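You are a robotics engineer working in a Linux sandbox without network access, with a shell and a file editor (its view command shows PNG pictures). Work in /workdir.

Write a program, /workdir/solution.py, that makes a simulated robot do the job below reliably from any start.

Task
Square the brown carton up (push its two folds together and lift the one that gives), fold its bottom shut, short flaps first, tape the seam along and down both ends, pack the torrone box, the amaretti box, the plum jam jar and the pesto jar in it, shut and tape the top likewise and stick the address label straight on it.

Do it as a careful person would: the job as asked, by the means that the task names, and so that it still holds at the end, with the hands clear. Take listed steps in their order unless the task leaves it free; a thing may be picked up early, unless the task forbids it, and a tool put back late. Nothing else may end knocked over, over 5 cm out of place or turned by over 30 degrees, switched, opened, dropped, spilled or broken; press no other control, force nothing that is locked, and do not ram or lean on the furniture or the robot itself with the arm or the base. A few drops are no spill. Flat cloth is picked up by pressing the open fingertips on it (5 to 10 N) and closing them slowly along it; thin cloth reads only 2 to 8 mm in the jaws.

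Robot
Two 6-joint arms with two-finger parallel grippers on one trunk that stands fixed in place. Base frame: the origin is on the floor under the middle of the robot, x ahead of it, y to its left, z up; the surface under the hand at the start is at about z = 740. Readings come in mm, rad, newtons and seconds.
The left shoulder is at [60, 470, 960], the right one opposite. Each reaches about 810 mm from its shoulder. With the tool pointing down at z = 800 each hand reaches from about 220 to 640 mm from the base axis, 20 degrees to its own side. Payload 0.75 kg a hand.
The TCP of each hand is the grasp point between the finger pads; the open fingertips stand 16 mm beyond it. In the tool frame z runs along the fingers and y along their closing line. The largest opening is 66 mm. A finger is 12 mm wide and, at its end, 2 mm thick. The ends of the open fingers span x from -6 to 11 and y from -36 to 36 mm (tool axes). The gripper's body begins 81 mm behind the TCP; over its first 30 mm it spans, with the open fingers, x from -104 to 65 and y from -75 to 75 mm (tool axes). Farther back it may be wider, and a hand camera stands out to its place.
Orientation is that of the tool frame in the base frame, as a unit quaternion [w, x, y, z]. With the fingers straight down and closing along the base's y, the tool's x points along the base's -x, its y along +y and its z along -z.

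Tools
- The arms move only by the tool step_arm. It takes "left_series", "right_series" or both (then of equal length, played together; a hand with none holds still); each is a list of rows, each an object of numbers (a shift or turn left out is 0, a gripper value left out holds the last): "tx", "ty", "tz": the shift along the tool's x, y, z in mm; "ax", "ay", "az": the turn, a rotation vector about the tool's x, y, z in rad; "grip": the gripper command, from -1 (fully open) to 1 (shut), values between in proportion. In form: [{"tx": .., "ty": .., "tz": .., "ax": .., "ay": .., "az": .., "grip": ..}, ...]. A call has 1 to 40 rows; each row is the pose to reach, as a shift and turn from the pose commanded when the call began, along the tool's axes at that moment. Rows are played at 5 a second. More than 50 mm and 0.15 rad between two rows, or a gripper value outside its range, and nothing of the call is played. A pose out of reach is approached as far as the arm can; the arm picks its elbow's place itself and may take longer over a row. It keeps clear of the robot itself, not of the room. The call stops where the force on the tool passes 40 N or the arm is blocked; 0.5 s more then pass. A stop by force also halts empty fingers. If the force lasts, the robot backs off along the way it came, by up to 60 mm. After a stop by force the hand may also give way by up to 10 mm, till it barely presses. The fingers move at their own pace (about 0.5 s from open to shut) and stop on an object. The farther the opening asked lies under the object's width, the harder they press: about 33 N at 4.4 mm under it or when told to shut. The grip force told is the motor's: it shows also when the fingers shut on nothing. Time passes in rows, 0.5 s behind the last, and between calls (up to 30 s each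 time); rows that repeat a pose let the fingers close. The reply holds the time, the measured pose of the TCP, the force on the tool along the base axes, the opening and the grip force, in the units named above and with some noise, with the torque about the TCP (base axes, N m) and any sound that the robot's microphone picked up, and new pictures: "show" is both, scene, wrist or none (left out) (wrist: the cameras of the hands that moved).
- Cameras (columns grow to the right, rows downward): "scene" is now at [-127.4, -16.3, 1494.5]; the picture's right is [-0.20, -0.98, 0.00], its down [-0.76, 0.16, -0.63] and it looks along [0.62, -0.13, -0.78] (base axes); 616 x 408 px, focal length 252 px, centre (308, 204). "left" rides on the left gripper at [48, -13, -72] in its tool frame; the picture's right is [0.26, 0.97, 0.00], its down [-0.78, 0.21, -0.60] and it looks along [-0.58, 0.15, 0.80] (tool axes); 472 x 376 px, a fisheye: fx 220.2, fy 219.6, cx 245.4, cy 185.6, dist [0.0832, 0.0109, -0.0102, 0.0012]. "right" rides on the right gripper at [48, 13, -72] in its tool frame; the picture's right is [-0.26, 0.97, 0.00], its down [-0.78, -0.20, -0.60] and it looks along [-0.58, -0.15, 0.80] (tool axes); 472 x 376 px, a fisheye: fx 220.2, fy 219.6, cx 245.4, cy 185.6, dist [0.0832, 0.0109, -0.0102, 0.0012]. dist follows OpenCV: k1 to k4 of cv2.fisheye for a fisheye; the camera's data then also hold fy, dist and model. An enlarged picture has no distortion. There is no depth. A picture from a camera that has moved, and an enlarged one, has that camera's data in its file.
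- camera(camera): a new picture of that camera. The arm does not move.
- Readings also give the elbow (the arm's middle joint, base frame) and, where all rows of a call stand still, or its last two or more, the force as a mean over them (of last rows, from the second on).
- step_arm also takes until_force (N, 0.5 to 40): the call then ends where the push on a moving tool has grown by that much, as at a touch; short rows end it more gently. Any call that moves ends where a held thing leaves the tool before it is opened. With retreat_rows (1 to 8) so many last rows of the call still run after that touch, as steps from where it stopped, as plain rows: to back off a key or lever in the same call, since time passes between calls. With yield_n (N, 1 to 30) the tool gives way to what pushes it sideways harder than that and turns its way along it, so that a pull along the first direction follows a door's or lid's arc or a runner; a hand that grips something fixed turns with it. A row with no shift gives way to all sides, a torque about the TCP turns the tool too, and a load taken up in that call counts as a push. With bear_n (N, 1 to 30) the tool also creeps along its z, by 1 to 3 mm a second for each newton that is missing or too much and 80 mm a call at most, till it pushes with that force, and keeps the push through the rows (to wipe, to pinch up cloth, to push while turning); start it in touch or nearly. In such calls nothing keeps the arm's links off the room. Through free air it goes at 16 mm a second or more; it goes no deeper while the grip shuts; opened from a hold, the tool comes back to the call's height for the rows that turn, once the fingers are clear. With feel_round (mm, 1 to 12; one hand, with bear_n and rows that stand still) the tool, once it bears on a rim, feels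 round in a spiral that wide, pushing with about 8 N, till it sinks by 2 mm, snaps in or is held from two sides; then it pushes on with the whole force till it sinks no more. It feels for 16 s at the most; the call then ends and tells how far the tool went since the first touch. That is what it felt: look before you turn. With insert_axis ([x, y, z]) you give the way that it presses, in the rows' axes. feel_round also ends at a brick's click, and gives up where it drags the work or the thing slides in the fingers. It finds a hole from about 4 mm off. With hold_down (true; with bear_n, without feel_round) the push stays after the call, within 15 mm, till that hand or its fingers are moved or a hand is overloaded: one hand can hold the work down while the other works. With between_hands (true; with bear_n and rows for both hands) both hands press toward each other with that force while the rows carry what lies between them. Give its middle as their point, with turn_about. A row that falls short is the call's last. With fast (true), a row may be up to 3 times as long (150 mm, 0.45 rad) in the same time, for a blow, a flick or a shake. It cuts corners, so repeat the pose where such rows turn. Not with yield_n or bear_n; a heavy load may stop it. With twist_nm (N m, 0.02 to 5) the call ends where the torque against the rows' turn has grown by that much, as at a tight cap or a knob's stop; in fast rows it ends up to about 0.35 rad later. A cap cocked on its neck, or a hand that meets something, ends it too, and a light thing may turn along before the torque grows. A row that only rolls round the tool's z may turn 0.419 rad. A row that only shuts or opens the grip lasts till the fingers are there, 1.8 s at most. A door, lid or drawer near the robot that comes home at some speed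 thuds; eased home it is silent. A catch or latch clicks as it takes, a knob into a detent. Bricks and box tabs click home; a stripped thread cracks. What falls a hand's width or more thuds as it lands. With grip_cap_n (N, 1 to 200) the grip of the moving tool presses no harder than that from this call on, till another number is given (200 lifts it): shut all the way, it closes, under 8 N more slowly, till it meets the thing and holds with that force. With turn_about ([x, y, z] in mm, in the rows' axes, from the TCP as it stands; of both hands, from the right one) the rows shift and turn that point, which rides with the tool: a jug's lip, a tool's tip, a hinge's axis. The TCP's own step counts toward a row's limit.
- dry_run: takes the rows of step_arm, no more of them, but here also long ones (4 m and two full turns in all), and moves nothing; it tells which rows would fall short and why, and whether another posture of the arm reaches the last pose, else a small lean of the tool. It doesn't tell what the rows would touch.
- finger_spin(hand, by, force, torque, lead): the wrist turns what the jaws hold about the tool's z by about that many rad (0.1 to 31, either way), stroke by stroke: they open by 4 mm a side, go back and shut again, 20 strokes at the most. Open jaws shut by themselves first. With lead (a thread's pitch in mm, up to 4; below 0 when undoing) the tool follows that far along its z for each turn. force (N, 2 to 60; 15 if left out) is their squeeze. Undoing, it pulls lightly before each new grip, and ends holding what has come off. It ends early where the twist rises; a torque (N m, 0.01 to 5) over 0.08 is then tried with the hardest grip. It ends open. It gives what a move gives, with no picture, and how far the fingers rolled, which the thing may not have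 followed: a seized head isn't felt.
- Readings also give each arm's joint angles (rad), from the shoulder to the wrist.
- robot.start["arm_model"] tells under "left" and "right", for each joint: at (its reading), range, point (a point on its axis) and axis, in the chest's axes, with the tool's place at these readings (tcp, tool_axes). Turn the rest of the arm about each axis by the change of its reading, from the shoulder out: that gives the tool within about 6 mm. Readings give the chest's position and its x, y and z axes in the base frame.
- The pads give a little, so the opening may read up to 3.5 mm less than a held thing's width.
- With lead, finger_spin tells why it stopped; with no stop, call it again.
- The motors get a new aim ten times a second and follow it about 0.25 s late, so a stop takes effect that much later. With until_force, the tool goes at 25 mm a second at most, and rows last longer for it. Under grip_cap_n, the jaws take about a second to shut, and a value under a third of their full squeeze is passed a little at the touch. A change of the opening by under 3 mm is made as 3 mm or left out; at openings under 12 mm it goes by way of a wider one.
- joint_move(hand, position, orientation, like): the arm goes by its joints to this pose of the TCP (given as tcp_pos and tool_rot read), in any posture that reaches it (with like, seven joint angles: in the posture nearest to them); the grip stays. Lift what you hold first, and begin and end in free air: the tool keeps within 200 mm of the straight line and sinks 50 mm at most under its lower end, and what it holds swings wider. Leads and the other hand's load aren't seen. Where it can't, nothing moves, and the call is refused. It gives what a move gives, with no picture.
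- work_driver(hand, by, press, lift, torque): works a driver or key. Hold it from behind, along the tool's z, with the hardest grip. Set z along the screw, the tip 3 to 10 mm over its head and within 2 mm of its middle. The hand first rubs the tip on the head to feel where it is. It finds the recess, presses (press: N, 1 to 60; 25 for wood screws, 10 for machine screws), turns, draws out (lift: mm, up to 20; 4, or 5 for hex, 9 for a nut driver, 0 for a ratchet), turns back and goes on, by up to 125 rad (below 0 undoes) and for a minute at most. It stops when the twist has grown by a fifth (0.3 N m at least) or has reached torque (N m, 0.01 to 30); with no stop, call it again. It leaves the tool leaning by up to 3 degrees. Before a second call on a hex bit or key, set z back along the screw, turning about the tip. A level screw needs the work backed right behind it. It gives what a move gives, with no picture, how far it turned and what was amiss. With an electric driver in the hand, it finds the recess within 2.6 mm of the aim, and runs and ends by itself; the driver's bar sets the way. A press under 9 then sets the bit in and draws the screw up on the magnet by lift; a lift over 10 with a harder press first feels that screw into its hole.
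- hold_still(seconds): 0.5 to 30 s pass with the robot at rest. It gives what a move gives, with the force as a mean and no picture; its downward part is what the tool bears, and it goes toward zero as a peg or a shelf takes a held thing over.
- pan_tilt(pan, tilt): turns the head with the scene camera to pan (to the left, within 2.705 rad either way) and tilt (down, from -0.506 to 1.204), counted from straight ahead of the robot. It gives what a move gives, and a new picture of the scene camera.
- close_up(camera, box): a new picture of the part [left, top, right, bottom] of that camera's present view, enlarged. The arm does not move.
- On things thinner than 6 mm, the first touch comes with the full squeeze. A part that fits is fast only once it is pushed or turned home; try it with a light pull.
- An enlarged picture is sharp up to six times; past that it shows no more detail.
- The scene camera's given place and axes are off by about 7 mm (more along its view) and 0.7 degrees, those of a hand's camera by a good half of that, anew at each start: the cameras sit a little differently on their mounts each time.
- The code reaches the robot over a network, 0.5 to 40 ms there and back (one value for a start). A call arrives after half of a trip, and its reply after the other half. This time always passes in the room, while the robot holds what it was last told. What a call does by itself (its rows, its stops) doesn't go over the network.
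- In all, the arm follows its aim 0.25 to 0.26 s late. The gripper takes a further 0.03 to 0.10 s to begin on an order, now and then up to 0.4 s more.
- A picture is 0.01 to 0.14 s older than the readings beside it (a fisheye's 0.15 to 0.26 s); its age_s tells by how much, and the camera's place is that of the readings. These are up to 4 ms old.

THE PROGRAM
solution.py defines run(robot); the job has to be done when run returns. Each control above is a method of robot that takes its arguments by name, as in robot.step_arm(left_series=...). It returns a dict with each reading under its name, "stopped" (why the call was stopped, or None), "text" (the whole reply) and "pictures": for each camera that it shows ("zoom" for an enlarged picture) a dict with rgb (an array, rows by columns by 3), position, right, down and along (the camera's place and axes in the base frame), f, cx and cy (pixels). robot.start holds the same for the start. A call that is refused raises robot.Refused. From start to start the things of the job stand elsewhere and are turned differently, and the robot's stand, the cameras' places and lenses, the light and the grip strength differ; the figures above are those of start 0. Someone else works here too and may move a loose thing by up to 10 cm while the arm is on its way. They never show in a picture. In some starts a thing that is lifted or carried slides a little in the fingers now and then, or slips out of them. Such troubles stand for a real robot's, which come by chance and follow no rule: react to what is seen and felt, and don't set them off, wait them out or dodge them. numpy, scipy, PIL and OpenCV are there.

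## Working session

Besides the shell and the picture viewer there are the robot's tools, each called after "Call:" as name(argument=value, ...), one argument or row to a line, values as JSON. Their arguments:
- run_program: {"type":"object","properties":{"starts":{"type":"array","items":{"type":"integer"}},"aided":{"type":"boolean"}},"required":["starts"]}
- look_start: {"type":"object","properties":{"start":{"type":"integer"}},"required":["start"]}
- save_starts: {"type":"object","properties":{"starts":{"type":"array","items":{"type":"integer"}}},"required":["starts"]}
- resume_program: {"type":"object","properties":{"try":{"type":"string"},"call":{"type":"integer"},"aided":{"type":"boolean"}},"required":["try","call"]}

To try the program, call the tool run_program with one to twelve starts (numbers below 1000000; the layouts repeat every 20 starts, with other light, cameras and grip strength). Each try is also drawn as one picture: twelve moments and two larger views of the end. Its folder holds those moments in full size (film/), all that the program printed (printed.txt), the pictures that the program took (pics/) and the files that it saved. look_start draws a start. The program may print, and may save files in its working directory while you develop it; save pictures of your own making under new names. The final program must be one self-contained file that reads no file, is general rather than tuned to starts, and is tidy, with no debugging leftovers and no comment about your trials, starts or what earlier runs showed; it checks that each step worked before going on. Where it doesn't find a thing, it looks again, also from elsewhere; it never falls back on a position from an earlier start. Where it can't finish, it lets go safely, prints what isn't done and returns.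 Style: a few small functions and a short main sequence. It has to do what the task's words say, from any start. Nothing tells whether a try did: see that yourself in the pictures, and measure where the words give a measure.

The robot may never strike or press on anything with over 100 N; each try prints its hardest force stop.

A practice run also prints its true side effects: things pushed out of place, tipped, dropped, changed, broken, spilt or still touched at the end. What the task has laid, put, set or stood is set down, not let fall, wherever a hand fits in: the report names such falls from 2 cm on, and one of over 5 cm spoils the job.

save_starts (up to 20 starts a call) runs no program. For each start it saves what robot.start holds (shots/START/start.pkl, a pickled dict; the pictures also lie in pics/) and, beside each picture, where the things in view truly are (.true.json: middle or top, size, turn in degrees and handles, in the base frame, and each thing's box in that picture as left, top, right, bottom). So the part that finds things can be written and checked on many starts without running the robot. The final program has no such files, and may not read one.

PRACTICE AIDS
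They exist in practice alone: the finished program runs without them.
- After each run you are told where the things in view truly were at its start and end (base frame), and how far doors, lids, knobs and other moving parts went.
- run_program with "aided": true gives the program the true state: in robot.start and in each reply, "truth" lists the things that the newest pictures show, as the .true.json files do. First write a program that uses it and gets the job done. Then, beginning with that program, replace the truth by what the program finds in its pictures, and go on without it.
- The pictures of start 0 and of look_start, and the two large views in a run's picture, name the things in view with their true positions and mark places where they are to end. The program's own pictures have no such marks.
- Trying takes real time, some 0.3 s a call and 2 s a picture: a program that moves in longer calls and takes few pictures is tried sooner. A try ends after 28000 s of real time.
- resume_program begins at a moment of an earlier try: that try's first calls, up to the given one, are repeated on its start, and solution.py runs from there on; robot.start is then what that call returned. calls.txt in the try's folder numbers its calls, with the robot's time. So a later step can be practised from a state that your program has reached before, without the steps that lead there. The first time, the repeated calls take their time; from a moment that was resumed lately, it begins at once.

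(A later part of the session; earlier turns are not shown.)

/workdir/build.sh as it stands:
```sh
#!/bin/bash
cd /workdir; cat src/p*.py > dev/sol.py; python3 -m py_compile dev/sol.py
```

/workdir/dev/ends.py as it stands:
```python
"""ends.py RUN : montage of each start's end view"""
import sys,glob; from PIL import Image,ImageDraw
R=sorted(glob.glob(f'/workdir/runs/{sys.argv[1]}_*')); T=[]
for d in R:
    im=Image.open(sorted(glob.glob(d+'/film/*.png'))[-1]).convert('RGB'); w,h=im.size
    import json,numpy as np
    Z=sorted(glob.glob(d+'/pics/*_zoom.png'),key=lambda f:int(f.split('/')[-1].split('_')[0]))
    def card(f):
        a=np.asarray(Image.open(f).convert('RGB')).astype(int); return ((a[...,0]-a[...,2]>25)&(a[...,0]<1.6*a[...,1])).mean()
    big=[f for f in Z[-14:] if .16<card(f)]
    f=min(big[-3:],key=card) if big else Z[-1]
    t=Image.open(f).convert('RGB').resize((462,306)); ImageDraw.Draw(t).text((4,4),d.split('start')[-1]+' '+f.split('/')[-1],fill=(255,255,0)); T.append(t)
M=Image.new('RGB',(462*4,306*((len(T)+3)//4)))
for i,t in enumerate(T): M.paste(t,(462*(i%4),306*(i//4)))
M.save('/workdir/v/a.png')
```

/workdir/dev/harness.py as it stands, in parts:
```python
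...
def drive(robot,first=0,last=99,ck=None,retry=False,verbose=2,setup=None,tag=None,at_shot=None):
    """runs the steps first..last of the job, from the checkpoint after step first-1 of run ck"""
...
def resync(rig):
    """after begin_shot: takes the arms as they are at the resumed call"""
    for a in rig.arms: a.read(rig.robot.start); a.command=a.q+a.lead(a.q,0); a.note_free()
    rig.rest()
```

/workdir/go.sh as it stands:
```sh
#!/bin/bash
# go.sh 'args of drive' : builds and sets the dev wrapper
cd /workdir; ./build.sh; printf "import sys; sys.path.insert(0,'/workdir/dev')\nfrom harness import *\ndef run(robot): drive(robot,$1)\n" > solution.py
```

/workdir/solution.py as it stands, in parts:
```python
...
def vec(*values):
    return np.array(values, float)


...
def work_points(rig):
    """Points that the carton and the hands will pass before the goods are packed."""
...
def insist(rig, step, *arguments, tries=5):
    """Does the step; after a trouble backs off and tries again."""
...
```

View /workdir/v/a.png

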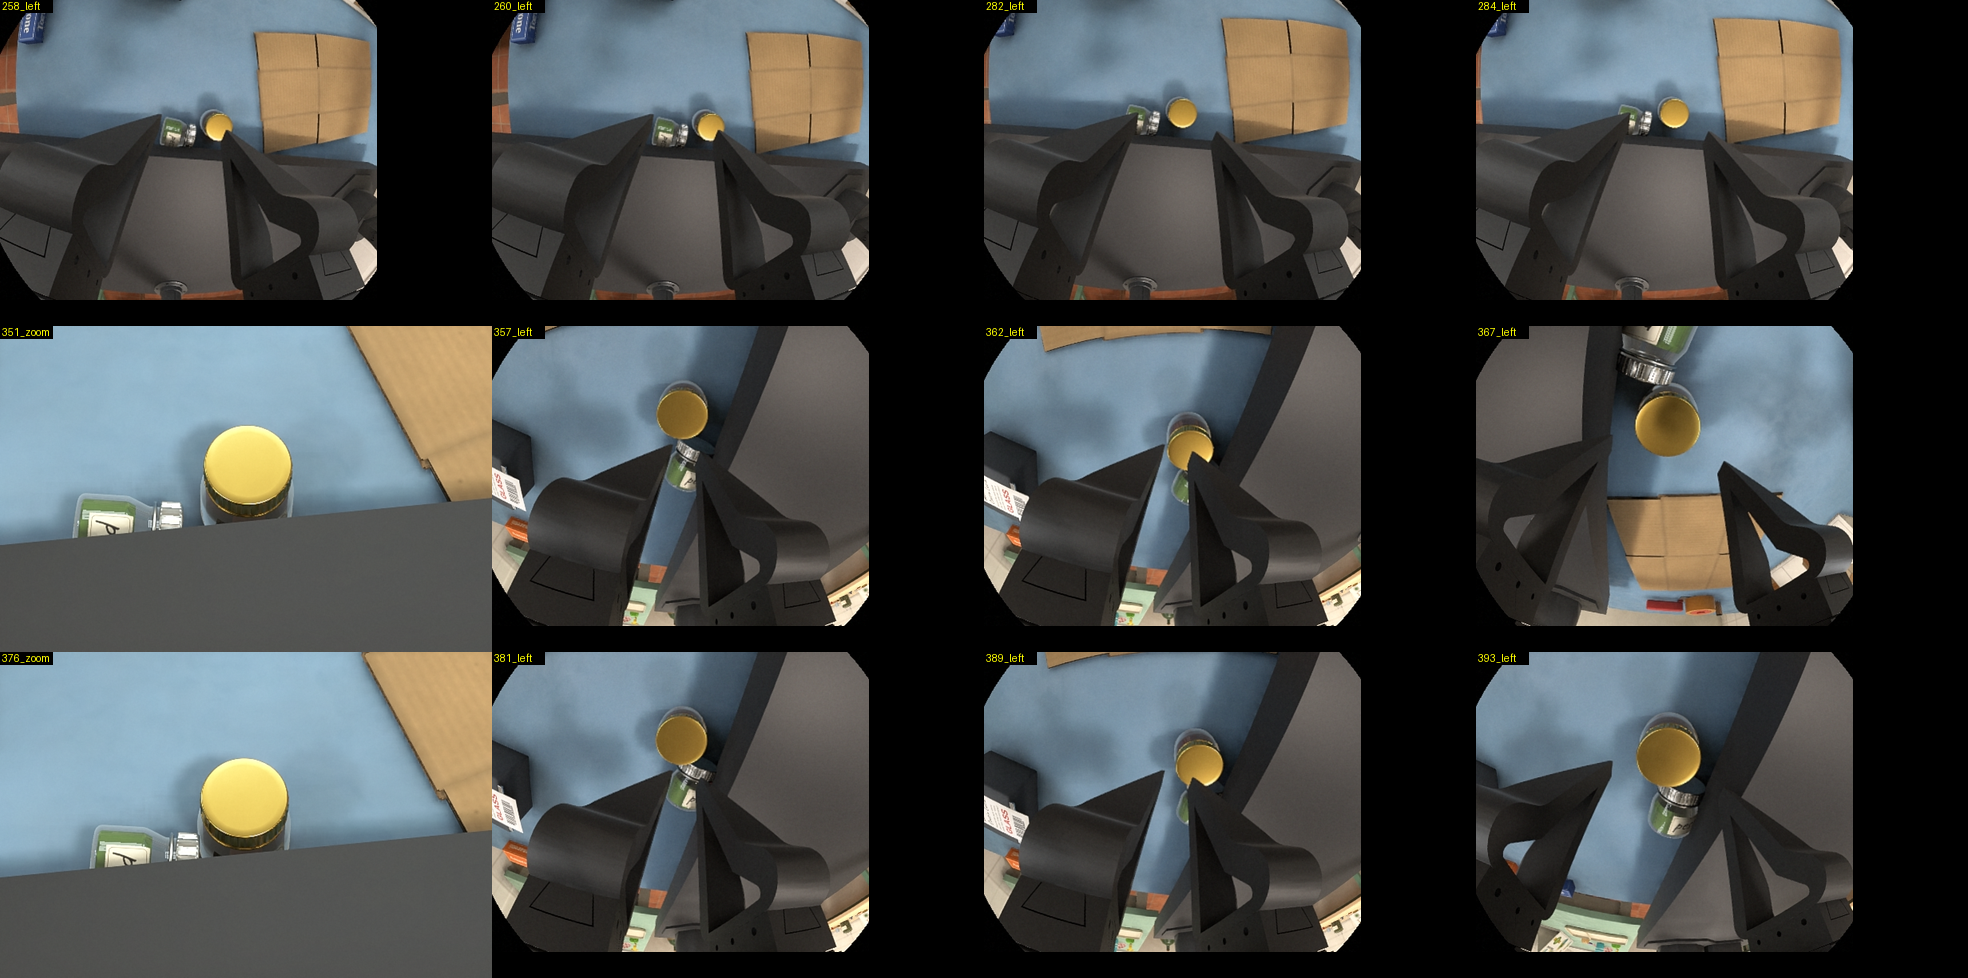

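```bash
cd /workdir && cat dev/harness.py; cat dev/moved1.py; sed -n 1,60p dev/moved.py
```

```text
"""dev wrapper round sol.py: logs calls, pictures and checkpoints; can begin at a checkpoint"""
import sys,os,pickle,shutil,traceback,time,glob,numpy as np,cv2
sys.path.insert(0,'/workdir/dev')
import sol
np.set_printoptions(precision=1,suppress=True,linewidth=220)
def say(*a):
    with open('say.txt','a') as f: print(*a,file=f)
class Log:
    def __init__(s,robot,n=0):
        s.r=robot; s.start=robot.start; s.Refused=robot.Refused; s.f=open('log.pkl','wb'); s.n=n; s.T={}; s.fresh=[]; s.t=0; s.put('start',{},robot.start)
    def put(s,name,kw,r):
        d={k:v for k,v in r.items() if k!='pictures'}; s.t=r.get('time',s.t)
        if 'left_wrist_force' in r: s.last=d
        if r.get('pictures'):
            s.fresh=[]
            for t in r.get('truth',[]): k=t['name'].replace('brown carton','C'); s.T[k]=t; s.fresh.append(k)
        if r.get('stopped'): say('  !! stopped',s.n,r['stopped'][:70])
        for k in r:
            if 'sound' in k or 'reach' in k: say('  !',s.n,k,str(r[k])[:150])
        pickle.dump((s.n,name,kw,d),s.f); s.f.flush()
    def __getattr__(s,name):
        def call(**kw):
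            try: r=getattr(s.r,name)(**kw)
            except s.Refused as e: say('  !! refused',s.n,name,str(e)[:200]); raise
            s.n+=1; s.put(name,kw,r); return r
        return call
def readlog(run):
    out=[];f=open(run+'/log.pkl','rb')
    while True:
        try: out.append(pickle.load(f))
        except EOFError: return out
class Pack(pickle.Pickler):
    def persistent_id(s,o): return 'robot' if isinstance(o,Log) else None
    def reducer_override(s,o):
        if isinstance(o,sol.Style): return type(None),()
        if isinstance(o,sol.Picture): return repic,(o.data,o.pose,o.balance)
        return NotImplemented
def repic(data,pose,balance): p=sol.Picture(data,np.eye(4),balance); p.pose=pose; return p
class Unpack(pickle.Unpickler):
    def find_class(s,m,n):
        if m=='sol' and not hasattr(sol,n): return sol.Thing
        return super().find_class(m,n)
    def persistent_load(s,k): return s.robot
def load(f,robot=None):
    u=Unpack(open(f,'rb')); u.robot=robot; d=u.load(); rig=d['rig']
    class R: start=pickle.load(open('/workdir/shots/0/start.pkl','rb'))
    new=sol.Rig(R)
    for k,v in new.__dict__.items():
        if k not in rig.__dict__: setattr(rig,k,v)
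        for a,b in zip(*(([v],[getattr(rig,k)]) if not isinstance(v,(list,tuple)) else (v,getattr(rig,k)))):
            if isinstance(a,(sol.Thing,sol.Arm)):
                for kk,vv in a.__dict__.items(): b.__dict__.setdefault(kk,vv)
    for g,n in zip(rig.goods,new.goods):
        g.__class__,g.colour,g.name,g.size=type(n),n.colour,n.name,n.size; [g.__dict__.pop(k,0) for k in ('style','spread','turns','region','enough')]
        if isinstance(g,sol.Jar) and g.x is not None and len(g.x)==3: g.x=np.r_[g.x,0]
    if np.shape(getattr(rig,'gun_home',0))==(4,4): rig.gun_home=np.r_[rig.gun_home[:2,3],sol.yaw_of(rig.gun_home)]
    if rig.gun.x is not None and len(rig.gun.x)==3: rig.gun.x=np.r_[rig.gun.x,0]
    if rig.gun.x is not None and rig.gun.x[3]>10: rig.gun.x[3]={180:1,90:2,270:3}[round(rig.gun.x[3])]
    if not hasattr(rig,'busy') and hasattr(rig,'opening_place'): rig.busy=sol.work_points(rig)
    if np.shape(getattr(rig,'gun_home',0))==(3,): rig.gun_home=np.r_[rig.gun_home,0]
    return d
def dump(f,**d): Pack(open(f,'wb')).dump(d)
def wrap(owner,name,after=None,before=None):
    f=getattr(owner,name)
    def g(*a,**k):
        if before: before(*a,**k)
        r=f(*a,**k)
        if after: after(r,*a,**k)
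        return r
    g.__name__=name; setattr(owner,name,g)
def mark(rig,tag):
    """a checkpoint that resume_program can begin from"""
    rig.wait(0.5); dump(f'ck_{tag}.pkl',rig=rig,n=rig.robot.n,t=rig.robot.t); say(f'== {tag} call {rig.robot.n} t {rig.robot.t:.0f} real {time.time()-T0:.0f}')
CON=[]; LAST=[0]; T0=time.time(); TAPING=(-204,34)
def begin(robot,ck=None):
    shutil.copy('/workdir/dev/sol.py','sol_used.py'); os.makedirs('shots',exist_ok=True); L=Log(robot)
    if ck:
        q=sol.vec(*robot.start['right_joint angles'],*robot.start['left_joint angles']).reshape(2,7)[:,sol.JOINTS]
        c=[load(f,L) for r in ck[0].split() for f in glob.glob(f"/workdir/runs/{r}*/ck_{ck[1]}.pkl")]
        d=min(c,key=lambda d:sol.norm(q-[d['rig'].right.q,d['rig'].left.q])+abs(d.get('t',robot.start['time'])-robot.start['time'])*1e-3); rig=d['rig']; L.n=d['n']
        if hasattr(rig,'taping_place'): rig.taping_place=sol.spot(rig.taping_place[0,3],*TAPING)
    else: rig=sol.Rig(L)
    def keep(p,rig,camera,data,fix):
        p.data['n']=L.n; d=dict(data); d['rgb']=cv2.imencode('.png',data['rgb'])[1]; hv=rig.head_view; rig.head_view=None
        dump(f'shots/{L.n:04d}.pkl',rig=rig,camera=camera,data=d,pose=p.pose,balance=p.balance,T={k:L.T[k] for k in L.fresh}); rig.head_view=hv
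    if 'FAKE' not in os.environ: wrap(sol.Rig,'picture',keep)
    return rig
def shot(f):
    d=load(f); d['data']['rgb']=cv2.imdecode(d['data']['rgb'],1); d['pic']=repic(d['data'],d['pose'],d['balance']); return d
def overlay(pic,parts,col=(255,0,0),im=None,k=1,hidden=()):
    if im is None: im=cv2.resize(pic.data['rgb'],None,fx=k,fy=k,interpolation=cv2.INTER_CUBIC)
    for u in pic.pixels(sol.outline(parts,pic.eye,4,hidden).points): cv2.circle(im,tuple(np.clip((u*k-.5)*16,-1e5,1e5).astype(int)),10,col,-1,cv2.LINE_AA,4)
    return im
def true_of(th,T):
    """the true x of a thing as far as the truth list gives it"""
    from sol import vec,rz,apply,norm,wrapped
    if isinstance(th,sol.Carton):
        if 'C' not in T: return None
        c,yaw=vec(*T['C']['centre']),T['C']['yaw']+90
        if th.stance in('flat','lying'): return np.r_[c[:2],yaw]
        yaw=wrapped(yaw-th.x[2],180)+th.x[2]; return min((np.r_[c[:2]+s*apply(rz(yaw),(81.7,0,0))[:2],yaw] for s in(1,-1)),key=lambda x:norm(x-th.x[:3]))
    if isinstance(th,sol.Gun):
        t=T.get('red tape gun'); return t and gun_state(t)[:3]
    if isinstance(th,sol.Label):
        t=T.get('address label'); return t and np.r_[t['centre'][:2],wrapped(t['yaw']+90-th.x[2],180)+th.x[2]]
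    t=T.get(th.name)
    if isinstance(th,sol.Box) and t: return np.r_[t['centre'][:2],th.x[2] if isinstance(th,sol.Jar) else wrapped(t['yaw']-th.x[2],180)+th.x[2]]
def gun_state(t):
    """the gun's true x, and how far the truth's points are from that resting pose"""
    g=sol.Gun(); P=sol.vec(t['centre'],t['handles'][0]); O=[]
    for r in range(len(g.restings)):
        Q=sol.apply(g.frame(sol.vec(0,0,t['yaw'],r)),[(-142,51,0),(-235.4,34,0)]); s=(P-Q)[0,:2]; O.append(np.r_[s,t['yaw'],r,np.abs(Q+np.r_[s,0]-P).max()])
    return min(O,key=lambda o:o[4])
def joints_of(T):
    ab=lambda n:''.join({'back':'k','bottom':'B'}.get(w,w[0]) for w in n.split()[1:-1])
    return ' '.join(f"{ab(n)}{t['now']:.0f}" for n,t in sorted(T.items()) if 'now' in t and abs(t['now'])>2.5)
def I(x): return '['+' '.join(f'{v:.0f}' for v in x)+']'
def watch(verbose=2):
    share=[0]; wrap(sol,'fit',lambda r,*a,**k:share.__setitem__(0,r[1]))
    def after(ok,rig,th,x,pic):
        x=x[0]
        L=rig.robot; T={k:L.T[k] for k in L.fresh}; t=true_of(th,T) if ok else None; e=None if t is None else th.x[:3]-t
        if e is not None: e[2]=sol.wrapped(e[2])
        if th is rig.gun and 'red tape gun' in T and (th.fallen or not ok or sol.Gun.spread is None or gun_state(T['red tape gun'])[3:].max()>6): return say(f"   {L.n} {'hand' if pic.data.get('model')=='fisheye' else 'head'} gun {'' if ok else 'MISS '}{share[0]:.2f}",I(th.x if ok else x),'true',I(gun_state(T['red tape gun'])))
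        if th is rig.carton and th.stance=='flat' and e is not None: rig.gauge=e
        if not ok or verbose>1 or isinstance(th,sol.Carton) and th.stance!='flat' and verbose or e is not None and hasattr(rig,'gun_home') and np.abs(e-(0 if th is rig.carton else getattr(rig,'gauge',0))).max()>(7 if verbose else 99):
            say(f"   {L.n} {'hand' if pic.data.get('model')=='fisheye' else 'head'} {th.name[:7]} {'' if ok else 'MISS '}{share[0]:.2f}",I(th.x if ok else x),'' if e is None else 'err'+I(e),joints_of(T) if isinstance(th,sol.Carton) else '')
    wrap(sol.Rig,'measure',after)
    wrap(sol,'tape_contrast',lambda r,*a:CON.append(r))
    f0=sol.check_tape
    def ct(rig):
        try: f0(rig)
        finally: say('   tape',rig.robot.n,I(100*np.max(CON,0)) if CON else ''); CON.clear()
    sol.check_tape=ct; wrap(sol,'check_label',lambda r,rig:say('   label',*LAST[0])); wrap(sol,'fit',lambda r,*a,**k:LAST.__setitem__(0,r))
    wrap(sol,'back_off',before=lambda rig:say('   RETRY',rig.robot.n,repr(sys.exc_info()[1])[8:100],' '.join(f'{f.name}:{f.lineno}' for f in traceback.extract_tb(sys.exc_info()[2])[1:-1])))
def drive(robot,first=0,last=99,ck=None,retry=False,verbose=2,setup=None,tag=None,at_shot=None):
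    """runs the steps first..last of the job, from the checkpoint after step first-1 of run ck"""
    ck=ck and (ck,str(first-1 if tag is None else tag)); rig=begin_shot(robot,ck[0],*at_shot,ck) if at_shot else begin(robot,ck); watch(verbose); setup and setup(rig)
    for k,(name,step,*a) in list(enumerate(sol.job(rig)))[first:last+1]:
        try: sol.insist(rig,step,*a) if retry else step(rig,*a)
        except Exception as e:
            say(f'FAIL {k} {repr(e)[:90]} call {rig.robot.n} @'+' '.join(f'{f.name}:{f.lineno}' for f in traceback.extract_tb(e.__traceback__)[1:])); rig.overview(); break
        if k in(8,15,17,20,22): peek(rig,f'after {k}',joints=True)
        mark(rig,str(k))
    return rig
def peek(rig,tag='',zoom=None,joints=False):
    """a picture, and what the truth says of the carton and where the hands are"""
    c=rig.carton; L=rig.robot
    rig.zoom(sol.corners(c.solid(c.x)) if zoom is None else sol.vec(zoom),60 if zoom is None else 70); T={k:L.T[k] for k in L.fresh}; d=L.last
    say(' *',L.n,tag,'C',I(T['C']['centre']+[T['C']['yaw']+90]) if 'C' in T else '',joints_of(T) if joints else '',*[f"{a.name[0]}{I(a.pose[:3,3])}F{I(d[a.name+'_wrist_force'])}" for a in rig.arms])
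def gun_truth(g,pose):
    """the gun's true frame from the truth's two points; the turn about their line is taken from the pose"""
    from sol import vec,unit,axes,at,inv
    def fr(a,b): a=unit(a); b=unit(b-a*(a@b)); return axes(a,b,np.cross(a,b))
    c,h=vec(*g['centre']),vec(*g['handles'][0]); F=fr(c-h,pose[:3,1])@inv(fr(vec(93.4,17,0),vec(0,1,0))); F[:3,3]=c; return F@at(142,-51,0)
def begin_shot(robot,run,n_shot,n,ck):
    """begins with the rig as it was at a picture of a run; ck=(run,step) gives the head's view"""
    rig=begin(robot,ck); new=load(glob.glob(f'/workdir/runs/{run}*/shots/{n_shot:04d}.pkl')[0],rig.robot)['rig']; new.head_view=rig.head_view; new.robot=rig.robot; new.robot.n=n; return new
def gunlook(rig,lid,tag='',wide=90):
    """where the roller is, truly and as read, in the lid's frame"""
    from sol import vec,inv,corners,apply,at,HANDLE,difference
    L=rig.robot; arm=rig.right; F=arm.pose@rig.gun.in_hand; rig.zoom(np.r_[apply(F,[(0,0,0),(-200,50,0)]),apply(lid,[(0,-118,-40),(0,118,-40)])],wide*.5); T={k:L.T[k] for k in L.fresh}
    G=at(*np.r_[getattr(rig,'gauge',vec(-4,-1))[:2],0]); d=lambda F:(lambda M:I([*M[:3,3],np.degrees(np.arcsin(-M[1,0])),np.degrees(np.arcsin(M[0,0]))]))(inv(lid)@F)
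    t=T.get('red tape gun'); c=T.get('C'); ct=true_of(rig.carton,T) if c else None
    say(f' g{L.n} {tag} read',d(F),'true',d(G@gun_truth(t,F)) if t else '-','C',I(np.r_[apply(inv(lid)@G,[*ct[:2],0])[:2],ct[2]-sol.yaw_of(lid),c['centre'][2]]) if c else '-','F',I(inv(lid)[:3,:3]@L.last['right_wrist_force']),f'w{arm.width:.1f}',' '.join(w for w in joints_of(T).split() if w[0] in 'kf' and len(w)>3),[n for n in T if 'tape' in n and 'gun' not in n] or '')
def resync(rig):
    """after begin_shot: takes the arms as they are at the resumed call"""
    for a in rig.arms: a.read(rig.robot.start); a.command=a.q+a.lead(a.q,0); a.note_free()
    rig.rest()
from moved import *
cases=[(2,1,426,141),(8,1,444,59),(8,1,443,70),(1,0,529,90),(3,1,447,-16),(7,1,539,66),(11,0,445,-51),(13,1,510,-22),(17,1,437,70),(19,1,427,44),(15,0,687,178),(15,0,718,196),(15,0,700,250),(15,0,660,290),(18,2,625,80),(18,1,626,250),(12,1,590,170)]
f=sol.roomiest
for l,g,x,y in cases[int(sys.argv[1])::2]:
    n=next(n for n in W if n%20==l); rig=make(n); th=rig.goods[g]; th.x[:2]=x,y; out=[]
    Rig.travel=lambda rig,p:out.append('%s lean %.0f room %.0f'%(I(p[rig.left][2][:2,3]),np.degrees(np.arccos(-p[rig.left][2][2,2]-1e-9)),rig.room(p,min(rig.goods,key=lambda t:norm(t.x[:2]-p[rig.left][2][:2,3])))))
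    try: make_room(rig); r='ok'
    except Trouble as e: r=e
    print(l,th.name,x,y,r,out,flush=True)
"""moved.py PART N : plans make_room / pack after one thing has been moved by up to 10 cm; planning only"""
from world import *
import copy
W=pickle.load(open('/workdir/state/worlds20.pkl','rb'))
def make(n):
    rig=Rig(type('R',(),{'start':pickle.load(open(f'/workdir/shots/{n%20}/start.pkl','rb'))}))
    for th,x in zip((rig.carton,rig.leaflet,rig.gun,rig.label,*rig.goods),W[n]['x']): th.x=x.copy()
    rig.edges=W[n]['edges']; rig.gun_home=rig.gun.x; choose_places(rig)
    for a in rig.arms: a.q=REST.copy(); a.width=66
    return rig
for name in ('grip','travel','reach','play','rest','push'): setattr(Rig,name,lambda *a,**k:None)
Rig.find=lambda *a:0
Rig.grip=lambda rig,arms,w,f=0:[setattr(a,'width',w) for a in arms]
ACT=[]
sol.carry=lambda rig,arm,th,path:setattr(arm,'width',min(66,th.thickness+10)); sol.check_unmoved=lambda *a:ACT.append('d'); sol.confirm=lambda *a:0; sol.back_off=lambda rig:0
sol.insist=lambda rig,step,*a,**k:step(rig,*a)
def shove(rig,th,rng):
    for _ in range(30):
        a=rng.uniform(0,2*np.pi); x=th.x.copy(); x[:2]+=rng.uniform(50,100)*vec(np.cos(a),np.sin(a)); P=surface_points(th.solid(x),15); near,right,left=rig.edges
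        others=[p for t in rig.things() if t is not th for p in (t.solid(t.x)[:1] if t is rig.label else t.solid(t.x))]
        if gaps(P,others).min()>4 and P[:,0].min()>near-10 and right<P[:,1].min() and P[:,1].max()<left: th.x=x; return True
def opened(rig):
    c=rig.carton; c.stance='upright'; c.x=np.r_[rig.packing_place[:2,3],0,88,-62,-65,-62,-65]
if __name__=='__main__':
    part,N=int(sys.argv[1]),int(sys.argv[2]); rng=np.random.default_rng(part+10*int(os.environ.get('SEED',0))); tot=bad=0
    for n in sorted(W,key=lambda n:n%20)[part::2]:
        for i in range(N):
            rig=make(n); th=(rig.gun,*rig.goods)[i%5]
            if not shove(rig,th,rng): continue
            x0=th.x.copy(); tot+=1
            try: make_room(rig)
            except Trouble as e: bad+=1; print(n%20,th.name,I(x0),'room:',e,flush=True); continue
            if th is rig.gun:
                if not shove(rig,th,rng): continue
                x0=th.x.copy(); tot+=1
                try: park_gun(rig)
                except Trouble as e: bad+=1; print(n%20,th.name,I(x0),'park:',e,flush=True)
                continue
            opened(rig)
            for _,step,*a in job(rig):
                if step is not pack: continue
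                if a[0] is th:
                    if not shove(rig,th,rng): break
                    x0=th.x.copy(); tot+=1
                    try: pack(rig,*a)
                    except Trouble as e: bad+=1; print(n%20,th.name,I(x0),'pack:',e,flush=True)
                    break
                a[0].x=None
    print('bad',bad,'of',tot)
```

```bash
cd /workdir && cat src/p3.py; sed -n '/^def empty_hand/,/^def back_off/p' src/p9.py; grep -n "TRUNK =" -A6 src/p*.py; sed -n '/^def hand_points/,/^class Arm/p' src/p2.py
```

```text
# -------------------------------------------------------------------------------------------------------- vision

TABLE_COLOUR = vec(120, 148, 168)
Edges = namedtuple('Edges', 'owner local points outward outer')


class Style(namedtuple('Style', 'inside outside step inner_reach', defaults=(None, 4, 0))):
    """How a thing looks: its colours, those beside it (None: any other), the spacing of points on its outline,
    and within what reach the edges between its own parts are trusted."""

    def around(self, colour):
        return self.outside(colour) if self.outside else anything(colour) & ~self.inside(colour)


def warmth(colour):
    return np.log((colour[..., 0] + 6) / (colour[..., 2] + 6))


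def greenness(colour):
    return np.log((colour[..., 1] + 6) / np.sqrt((colour[..., 0] + 6) * (colour[..., 2] + 6)))


def is_table(colour):
    return (np.abs(warmth(colour) + 0.44) < 0.26) & (greenness(colour) > -0.02) & (colour[..., 2] > 60)


def off_table(colour):
    return anything(colour) & ~is_table(colour)


def is_card(colour):
    return (np.abs(warmth(colour) - 0.62) < 0.38) & (greenness(colour) > -0.05) & (colour[..., 0] > 40)


def is_lit_card(colour):
    return is_card(colour) | (warmth(colour) > 0.08) & (colour[..., 0] > 200)


def is_red(colour):
    return (warmth(colour) > 0.45) & (greenness(colour) < -0.2 * warmth(colour))


def is_orange(colour):
    least = np.where(colour[..., 0] > 215, 0.27, 0.5)
    return (warmth(colour) > least) & (np.abs(greenness(colour)) < 0.25 * warmth(colour))


def is_warm(colour):
    return warmth(colour) > 0.02


def is_blue(colour):
    return (warmth(colour) < -0.25) & (greenness(colour) < -0.02) & (colour[..., 2] > 60)


def is_white(colour):
    return (np.abs(warmth(colour) - 0.05) < 0.2) & (colour.min(-1) > 140)


def is_lid(colour):
    return (warmth(colour) > -0.16) & (colour[..., 1] > 70)


def is_metal(colour):
    return is_lid(colour) & ~is_orange(colour)


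def is_jar(colour):
    return off_table(colour) & ~is_orange(colour) & ~is_blue(colour)


def anything(colour):
    return np.isfinite(colour[..., 0])


class Picture:
    """A picture with its camera's place; fix corrects the place that the robot told."""

    def __init__(self, data, fix, balance=1.0):
        self.data, self.balance = data, balance
        self.told = axes(data['right'], data['down'], data['along'], data['position'])
        self.pose = fix @ self.told

    @cached_property
    def image(self):
        return cv2.GaussianBlur((self.data['rgb'] * self.balance).astype(np.float32), (0, 0), 0.7)

    @property
    def eye(self):
        return self.pose[:3, 3]

    def pixels(self, points):
        x, y, z = np.moveaxis((points - self.eye) @ self.pose[:3, :3], -1, 0)
        data, scale = self.data, 1 / np.maximum(z, 1e-3)
        if data.get('model') == 'fisheye':
            radius = np.hypot(x, y) + 1e-9
            angle = np.minimum(np.arctan2(radius, z), 1.5)
            scale = angle * np.polyval([*data['dist'][::-1], 1], angle ** 2) / radius
        return np.stack([data['cx'] + data['f'] * x * scale, data['cy'] + data.get('fy', data['f']) * y * scale], -1)

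    def colours(self, points):
        """The colours at which a table of points is seen; NaN outside the picture."""
        pixels = (self.pixels(points) - 0.5).astype(np.float32)
        return cv2.remap(self.image, pixels, None, cv2.INTER_LINEAR, borderValue=(np.nan,) * 3)

    def from_above(self, xs, ys, z=TABLE):
        return self.colours(np.stack(np.broadcast_arrays(xs[:, None], ys, z), -1))


@cache
def prism(sides):
    """Face normals of the prism whose faces lie at distance 1, and its edges with the two faces of each."""
    angles = np.arange(sides) * 2 * np.pi / sides
    normals = np.r_[np.c_[np.cos(angles), np.sin(angles), 0 * angles], [(0, 0, 1), (0, 0, -1)]]
    corners = apply(rz(180 / sides), normals[:sides]) / np.cos(np.pi / sides)
    top, bottom, edges = corners + (0, 0, 1), corners - (0, 0, 1), []
    for i in range(sides):
        edges += [(top[i - 1], top[i], i, sides), (bottom[i - 1], bottom[i], i, sides + 1),
                  (top[i], bottom[i], i, (i + 1) % sides)]
    return normals, edges


def first_hit(eye, points, parts):
    """Share of the way from the eye to each point at which a part is first met; inf where none is."""
    hit = np.full(len(points), np.inf)
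    for pose, half, sides in parts:
        faces = pose[:3, :3] / half @ prism(sides)[0].T
        slope = (points - eye) @ faces + 1e-12
        share = (1 - (eye - pose[:3, 3]) @ faces) / slope
        near, far = np.where(slope < 0, share, 0).max(1), np.where(slope > 0, share, np.inf).min(1)
        hit = np.where(near < far, np.minimum(hit, near), hit)
    return hit


def in_front(parts, eye):
    """Small copies of the parts close to the eye, which cover the same pixels."""
    return [Part(at(*0.9 * (eye - pose[:3, 3])) @ pose, 0.1 * half, sides) for pose, half, sides in parts]


def on_parts(parts, owner, local):
    poses = vec(*(part.pose for part in parts))[owner]
    return np.einsum('nij,nj->ni', poses[:, :3, :3], local) + poses[:, :3, 3]


def outline(parts, eye, step, hidden_by=()):
    """Visible points on the parts' outlines; outer marks those with none of the parts behind them."""
    found = []
    for number, (pose, half, sides) in enumerate(parts):
        normals, edges = prism(sides)
        view = apply(inv(pose), eye)
        facing = normals @ (view / half) > 1
        for a, b, one, other in edges:
            a, b = a * half, b * half
            if facing[one] != facing[other] and (sides > 4 or norm(b - a) > 6):
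                count = 1 + int(norm(b - a) / step)
                out = unit(np.cross(b - a, a - view))
                out = pose[:3, :3] @ out * np.sign(out @ a)
                found += [(number, a + (b - a) * (i + 0.5) / count, out) for i in range(count)]
    owner, local, outward = map(np.array, zip(*found))
    points = on_parts(parts, owner, local)
    hit = first_hit(eye, points + 0.3 * outward, parts)
    outer = np.isinf(hit) & np.isinf(first_hit(eye, points + 5 * outward, parts))
    seen = (hit > 1) & (first_hit(eye, points, hidden_by) > 1)
    return Edges(owner[seen], local[seen], points[seen], outward[seen], outer[seen])


def colour_steps(picture, edges, reach, style):
    """For each edge point the offset in mm and the strength of the sharpest fitting colour step within reach."""
    check(len(edges.points), 'a thing is hidden')
    quarter = np.median(norm(edges.points - picture.eye, axis=1)) / picture.data['f'] / 4
    count = 10 + int(max(6, reach / quarter))
    offsets = np.arange(-count, count + 1) * quarter
    colours = picture.colours(edges.points[:, None] + offsets[:, None] * edges.outward[:, None])
    within, beyond = colours[:, :-20], colours[:, 20:]
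    strength = np.sum((colours[:, 7:-13] - colours[:, 13:-7]) * unit(within - beyond + 1e-3), 2)
    fitting = style.inside(within) & np.where(edges.outer[:, None], style.around(beyond), style.inside(beyond))
    strength = np.where(fitting & np.isfinite(strength), strength, 0)
    return offsets[10:-10][strength.argmax(1)], strength.max(1)


def edge_planes(picture, parts, reach, style, hidden_by=()):
    """The edges found near the parts' outline, each as the normal of a plane through the camera, in its axes."""
    edges = outline(parts, picture.eye, style.step, hidden_by)
    offset, strength = colour_steps(picture, edges, reach, style)
    good = (strength > 4) & (edges.outer | (reach < style.inner_reach))
    rays = edges.points - picture.eye
    normals = edges.outward - rays * (offset / np.sum(rays ** 2, 1))[:, None]
    return edges.owner[good], edges.local[good], normals[good] @ picture.pose[:3, :3]


def plane_misses(pose, parts, owner, local, normals):
    return np.sum((on_parts(parts, owner, local) - pose[:3, 3]) @ pose[:3, :3] * normals, 1)


def robust_solve(misses, x, prior, spread, scale):
    """A few Gauss-Newton steps in which misses beyond scale count less and less."""
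    for _ in range(3):
        now = misses(x)
        slopes = vec(*(misses(x + nudge) - now for nudge in 0.01 * np.eye(len(x)))) / 0.01
        weighted = slopes / (1 + (now / scale) ** 2)
        x = x - np.linalg.solve(weighted @ slopes.T + np.diag(spread ** -2.0),
                                weighted @ now + (x - prior) / spread ** 2)
    return x


def fit(shape, x, spread, pictures, style, hidden_by, reaches=(14, 7, 3.5, 2.5)):
    """Fits shape(x) to the edges in the pictures; returns x and the share of its visible outline that is confirmed."""
    def misses(x):
        parts = shape(x)
        return np.concatenate([plane_misses(picture.pose, parts, *planes) for picture, planes in zip(pictures, found)])

    prior = x
    for reach in reaches:
        found = [edge_planes(picture, shape(x), reach, style, hidden_by) for picture in pictures]
        x = robust_solve(misses, x, prior, spread, reach / 4)
    confirmed, expected = 0, 0
    for picture in pictures:
        edges = outline(shape(x), picture.eye, style.step, hidden_by)
        offset, strength = colour_steps(picture, edges, 4, style)
        confirmed += np.sum(edges.outer & (strength > 4) & (np.abs(offset) < 2.5))
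        expected += np.sum(edges.outer & anything(picture.colours(edges.points[None])[0]))
    return x, confirmed / max(expected, 25)


def sweep(picture, thing, trials, places):
    """Tries the thing in each trial state at all these places; returns the state that suits the picture best."""
    def suits(within, beyond):
        """What lies outside the picture counts a little, so that a thing is not drawn into it."""
        return np.where(anything(within + beyond), style.inside(within) & style.around(beyond), 0.4)

    options, style = [], thing.rough_style
    for trial in trials:
        x = np.r_[places.mean(0), trial]
        edges = outline(thing.visible(x), picture.eye, 2 * style.step, thing.screens(x))
        if not edges.outer.any():
            continue
        points, outward = edges.points[edges.outer], edges.outward[edges.outer] * style.step
        moved = points + np.c_[places - places.mean(0), np.zeros(len(places))][:, None]
        score = np.mean([suits(picture.colours(moved - margin * outward), picture.colours(moved + margin * outward))
                         for margin in (0.75, 1.75)], (0, 2))
        x = np.r_[places[score.argmax()], trial]
        options.append((score.max() + thing.merit(x, picture), x))
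    return max(options, key=lambda option: option[0])[1]


def empty_hand(rig, arm):
    if arm.holds and arm.held is rig.gun and arm.mass:
        if gaps(apply(arm.pose, arm.load), rig.carton.solid(rig.carton.x)).min() < 70:
            clear_gun(rig)
        lay_gun_down(rig)
    elif arm.holds:
        if arm.held is rig.label:
            rig.travel({arm: arm.way[::-1]})
        put_back(rig, arm)
    else:
        if arm.held:
            arm.held.dropped = True
        if arm.held is rig.gun:
            rig.gun.put(arm.pose)
        release(rig, arm, min(66, arm.width + 8))


def back_off(rig):
src/p2.py:11:TRUNK = [block(at(), (-300, 172), (-800, 800), (600, 838)), *(disc(at(60, y), 105, (838, 950)) for y in (-470, 470))]
src/p2.py-12-Plan = namedtuple('Plan', 'tcps aim command heading')
src/p2.py-13-
src/p2.py-14-
src/p2.py-15-@cache
src/p2.py-16-def hand_points(width):
src/p2.py-17-    """Points on the outside of the hand at this opening, from the fingertips."""
def hand_points(width):
    """Points on the outside of the hand at this opening, from the fingertips."""
    fingers = [(x, side * (width / 2 + y), -back) for back in span(0, 86, 9) for side in (-1, 1)
               for x in (-5 - min(0.35 * back, 25), 5 + min(0.004 * back ** 2, 20))
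               for y in (0.096 * back, 2 + min(0.42 * back, 25))]
    rail = grid((-21, 15), span(-76, 76, 19), (-116, -88))
    cameras = np.r_[grid((37, 57), (-23, 23), (-106, -86)), grid((-115, -89, -63), (-22, 0, 22), (-159, -135, -111))]
    return np.r_[fingers, rail, cameras, grid((-33, 27), (-28, 28), span(-236, -116, 24))]


def rows_from(origin, poses):
    moves = (difference(at(), inv(origin) @ pose) for pose in poses)
    return [dict(zip(('tx', 'ty', 'tz', 'ax', 'ay', 'az'), np.r_[shift, np.radians(turn)].tolist()))
            for shift, turn in moves]


class Arm:
```

```bash
cd /workdir && ./go.sh "0,2,verbose=1,retry=True,setup=lambda rig:setattr(sol.insist,'__kwdefaults__',{'tries':3})"; cat solution.py; python3 dev/ends.py 112 2>&1 | tail -3
```

```text
import sys; sys.path.insert(0,'/workdir/dev')
from harness import *
def run(robot): drive(robot,0,2,verbose=1,retry=True,setup=lambda rig:setattr(sol.insist,'__kwdefaults__',{'tries':3}))
```

View /workdir/v/a.png

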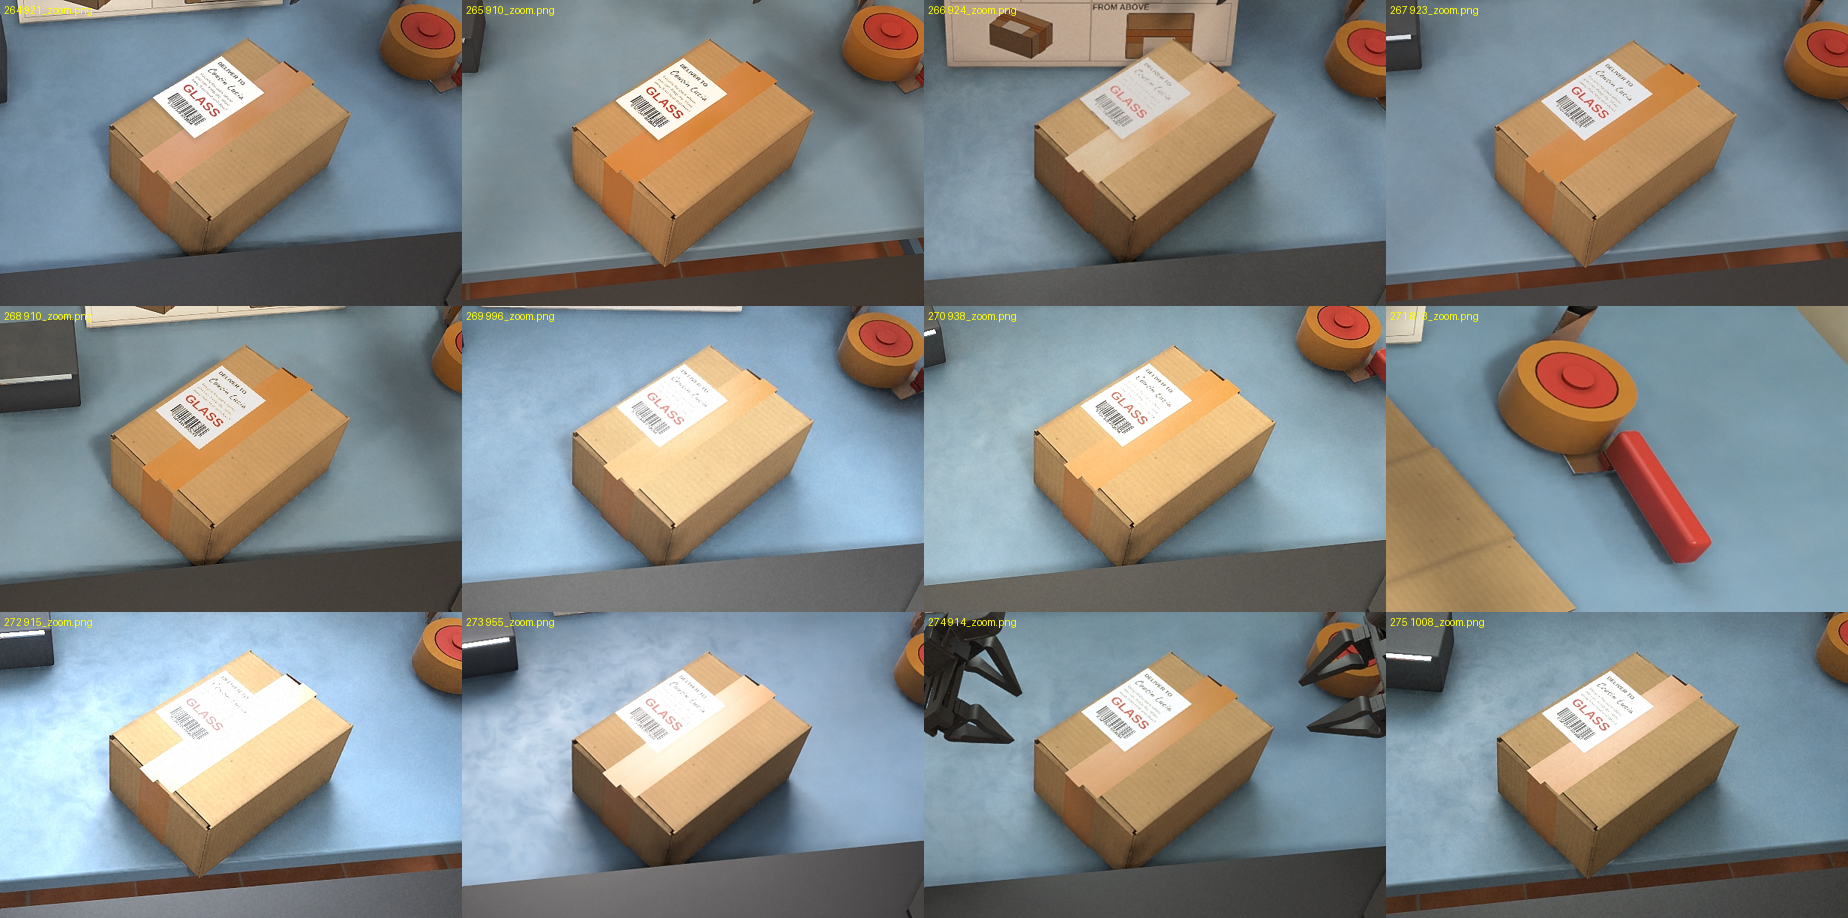

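Call:
run_program(
  starts=[271],
  aided=true,
)

```text
start 271: the program ran to its end; ended at 239 s after 235 calls; force stops 0; side effects: none; picture: runs/113_start271/film.png
truly, at the start (base frame, mm): brown carton middle [328.0, -267.0, 742.0], turned -74.0 degrees; torrone box middle [367.0, -11.0, 755.0], turned -99.0 degrees; brown carton inside top [280.0, -280.0, 823.0], turned -74.0 degrees; amaretti box middle [261.0, 157.0, 758.0], turned 171.0 degrees; plum jam jar middle [226.0, -59.0, 770.0], turned -86.0 degrees; pesto jar middle [222.0, 56.0, 770.0], turned -177.0 degrees; address label middle [500.0, 86.0, 815.0], turned -103.0 degrees; label feeder middle [526.0, 80.0, 777.0], turned -103.0 degrees; brown carton back wall middle [372.0, -420.0, 751.0], turned to 178.0 degrees (shut 90.0, open 0.0); brown carton back top flap middle [464.0, -394.0, 751.0], turned to 0.0 degrees (shut 90.0, open 0.0); brown carton back bottom flap middle [279.0, -447.0, 751.0], turned to 0.0 degrees (shut 90.0, open 0.0); red tape gun middle [406.0, -612.0, 769.0], turned 7.0 degrees; brown carton left top flap middle [407.0, -208.0, 748.0], turned to 0.0 degrees (shut 90.0, open 0.0); brown carton left wall middle [318.0, -233.0, 748.0], turned to 2.0 degrees (shut 90.0, open 0.0); brown carton front top flap middle [421.0, -240.0, 742.0], turned to 0.0 degrees (shut 90.0, open 0.0); brown carton front bottom flap middle [235.0, -293.0, 742.0], turned to 0.0 degrees (shut 90.0, open 0.0)
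truly, at the end (base frame, mm): brown carton middle [328.0, -267.0, 742.0], turned -74.0 degrees; torrone box middle [408.0, 342.0, 755.0], turned 179.0 degrees; brown carton inside top [280.0, -280.0, 823.0], turned -74.0 degrees; amaretti box middle [589.0, 342.0, 758.0], turned 179.0 degrees; plum jam jar middle [496.0, 253.0, 770.0], turned -86.0 degrees; pesto jar middle [588.0, 253.0, 770.0], turned -177.0 degrees; address label middle [500.0, 86.0, 815.0], turned -103.0 degrees; red tape gun middle [455.0, -668.0, 769.0], turned 0.0 degrees; label feeder middle [526.0, 80.0, 777.0], turned -103.0 degrees; brown carton right wall middle [381.0, -454.0, 745.0], turned to 2.0 degrees (shut 90.0, open 0.0); brown carton right bottom flap middle [292.0, -479.0, 745.0], turned to -0.0 degrees (shut 90.0, open 0.0); brown carton right top flap middle [470.0, -429.0, 745.0], turned to -0.0 degrees (shut 90.0, open 0.0); brown carton back wall middle [372.0, -420.0, 751.0], turned to 178.0 degrees (shut 90.0, open 0.0); brown carton back bottom flap middle [279.0, -447.0, 751.0], turned to 0.0 degrees (shut 90.0, open 0.0); brown carton back top flap middle [464.0, -394.0, 751.0], turned to 0.0 degrees (shut 90.0, open 0.0); leaflet middle [711.0, -356.0, 873.0], turned -92.0 degrees
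truly, parts that move: brown carton back wall turns from 90 (shut) to 0 (open) degrees: 178 at the start, 178 to 178 on the way, 178 at the end; brown carton back top flap turns from 90 (shut) to 0 (open) degrees: 0 at the start, 0 to 0 on the way, 0 at the end; brown carton back bottom flap turns from 90 (shut) to 0 (open) degrees: 0 at the start, 0 to 0 on the way, 0 at the end; brown carton left top flap turns from 90 (shut) to 0 (open) degrees: 0 at the start, 0 to 0 on the way, 0 at the end; brown carton left wall turns from 90 (shut) to 0 (open) degrees: 2 at the start, 2 to 2 on the way, 2 at the end; brown carton front top flap turns from 90 (shut) to 0 (open) degrees: 0 at the start, 0 to 0 on the way, 0 at the end; brown carton front bottom flap turns from 90 (shut) to 0 (open) degrees: 0 at the start, 0 to 0 on the way, 0 at the end; brown carton left bottom flap turns from 90 (shut) to 0 (open) degrees: 0 at the start, 0 to 0 on the way, 0 at the end
```

```bash
cd /workdir && cat runs/113_start271/say.txt | cut -c1-200; cat > dev/r271.py <<'E'
from harness import *
def setup(rig):
    resync(rig); sol.insist.__kwdefaults__={'tries':2}
    t,a,p,s=rig.goods
    t.x=sol.vec(436,342,0); a.x=sol.vec(588,341,0); s.dropped=True; rig.gun.x=sol.vec(495,-660,0,0)
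    rig.busy=sol.work_points(rig)
def run(robot): drive(robot,2,2,ck='113_start271',verbose=2,retry=True,setup=setup)
E
printf "import sys; sys.path.insert(0,'/workdir/dev')\nfrom r271 import run\n" > solution.py
```

```text
== 0 call 92 t 101 real 174
== 1 call 109 t 107 real 194
  ! 196 left hand out of reach, approached as far as the arm can row 3 (row 3: the arm would meet the robot's body; short by 8.0 mm and 0.0 rad)
== 2 call 235 t 239 real 446
```

Call:
resume_program(
  try="112_start271",
  call=218,
  aided=true,
)

```text
start 271: the program ran to its end; ended at 345 s after 107 calls; force stops 0; side effects: gift pesto is still touched; gift pesto was dropped, not set down; pesto jar was let fall 8 cm into its place; picture: runs/114_start271/film.png
truly, at the start (base frame, mm): brown carton middle [328.0, -267.0, 742.0], turned -74.0 degrees; torrone box middle [367.0, -11.0, 755.0], turned -99.0 degrees; brown carton inside top [280.0, -280.0, 823.0], turned -74.0 degrees; amaretti box middle [261.0, 157.0, 758.0], turned 171.0 degrees; plum jam jar middle [226.0, -59.0, 770.0], turned -86.0 degrees; pesto jar middle [222.0, 56.0, 770.0], turned -177.0 degrees; address label middle [500.0, 86.0, 815.0], turned -103.0 degrees; label feeder middle [526.0, 80.0, 777.0], turned -103.0 degrees; brown carton back wall middle [372.0, -420.0, 751.0], turned to 178.0 degrees (shut 90.0, open 0.0); brown carton back top flap middle [464.0, -394.0, 751.0], turned to 0.0 degrees (shut 90.0, open 0.0); brown carton back bottom flap middle [279.0, -447.0, 751.0], turned to 0.0 degrees (shut 90.0, open 0.0); red tape gun middle [406.0, -612.0, 769.0], turned 7.0 degrees; brown carton left top flap middle [407.0, -208.0, 748.0], turned to 0.0 degrees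 (shut 90.0, open 0.0); brown carton left wall middle [318.0, -233.0, 748.0], turned to 2.0 degrees (shut 90.0, open 0.0); brown carton front top flap middle [421.0, -240.0, 742.0], turned to 0.0 degrees (shut 90.0, open 0.0); brown carton front bottom flap middle [235.0, -293.0, 742.0], turned to 0.0 degrees (shut 90.0, open 0.0)
truly, at the end (base frame, mm): brown carton middle [328.0, -267.0, 742.0], turned -74.0 degrees; torrone box middle [436.0, 342.0, 755.0], turned 180.0 degrees; brown carton inside top [280.0, -280.0, 823.0], turned -74.0 degrees; amaretti box middle [588.0, 341.0, 758.0], turned 179.0 degrees; plum jam jar middle [247.0, -87.0, 770.0], turned -89.0 degrees; pesto jar middle [201.0, 11.0, 767.0], turned 169.0 degrees; address label middle [500.0, 86.0, 815.0], turned -103.0 degrees; brown carton back wall middle [372.0, -420.0, 751.0], turned to 178.0 degrees (shut 90.0, open 0.0); brown carton back top flap middle [464.0, -394.0, 751.0], turned to 0.0 degrees (shut 90.0, open 0.0); brown carton back bottom flap middle [279.0, -447.0, 751.0], turned to 0.0 degrees (shut 90.0, open 0.0); red tape gun middle [457.0, -665.0, 769.0], turned -1.0 degrees; brown carton front top flap middle [421.0, -240.0, 742.0], turned to 0.0 degrees (shut 90.0, open 0.0); brown carton front bottom flap middle [235.0, -293.0, 742.0], turned to 0.0 degrees (shut 90.0, open 0.0); brown carton left wall middle [318.0, -233.0, 748.0], turned to 2.0 degrees (shut 90.0, open 0.0); leaflet middle [711.0, -356.0, 873.0], turned -92.0 degrees; brown carton left top flap middle [407.0, -208.0, 748.0], turned to 0.0 degrees (shut 90.0, open 0.0)
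truly, parts that move: brown carton back wall turns from 90 (shut) to 0 (open) degrees: 178 at the start, 178 to 178 on the way, 178 at the end; brown carton back top flap turns from 90 (shut) to 0 (open) degrees: 0 at the start, 0 to 0 on the way, 0 at the end; brown carton back bottom flap turns from 90 (shut) to 0 (open) degrees: 0 at the start, 0 to 0 on the way, 0 at the end; brown carton left top flap turns from 90 (shut) to 0 (open) degrees: 0 at the start, 0 to 0 on the way, 0 at the end; brown carton left wall turns from 90 (shut) to 0 (open) degrees: 2 at the start, 2 to 2 on the way, 2 at the end; brown carton front top flap turns from 90 (shut) to 0 (open) degrees: 0 at the start, 0 to 0 on the way, 0 at the end; brown carton front bottom flap turns from 90 (shut) to 0 (open) degrees: 0 at the start, 0 to 0 on the way, 0 at the end; brown carton left bottom flap turns from 90 (shut) to 0 (open) degrees: 0 at the start, 0 to 0 on the way, 0 at the end
```

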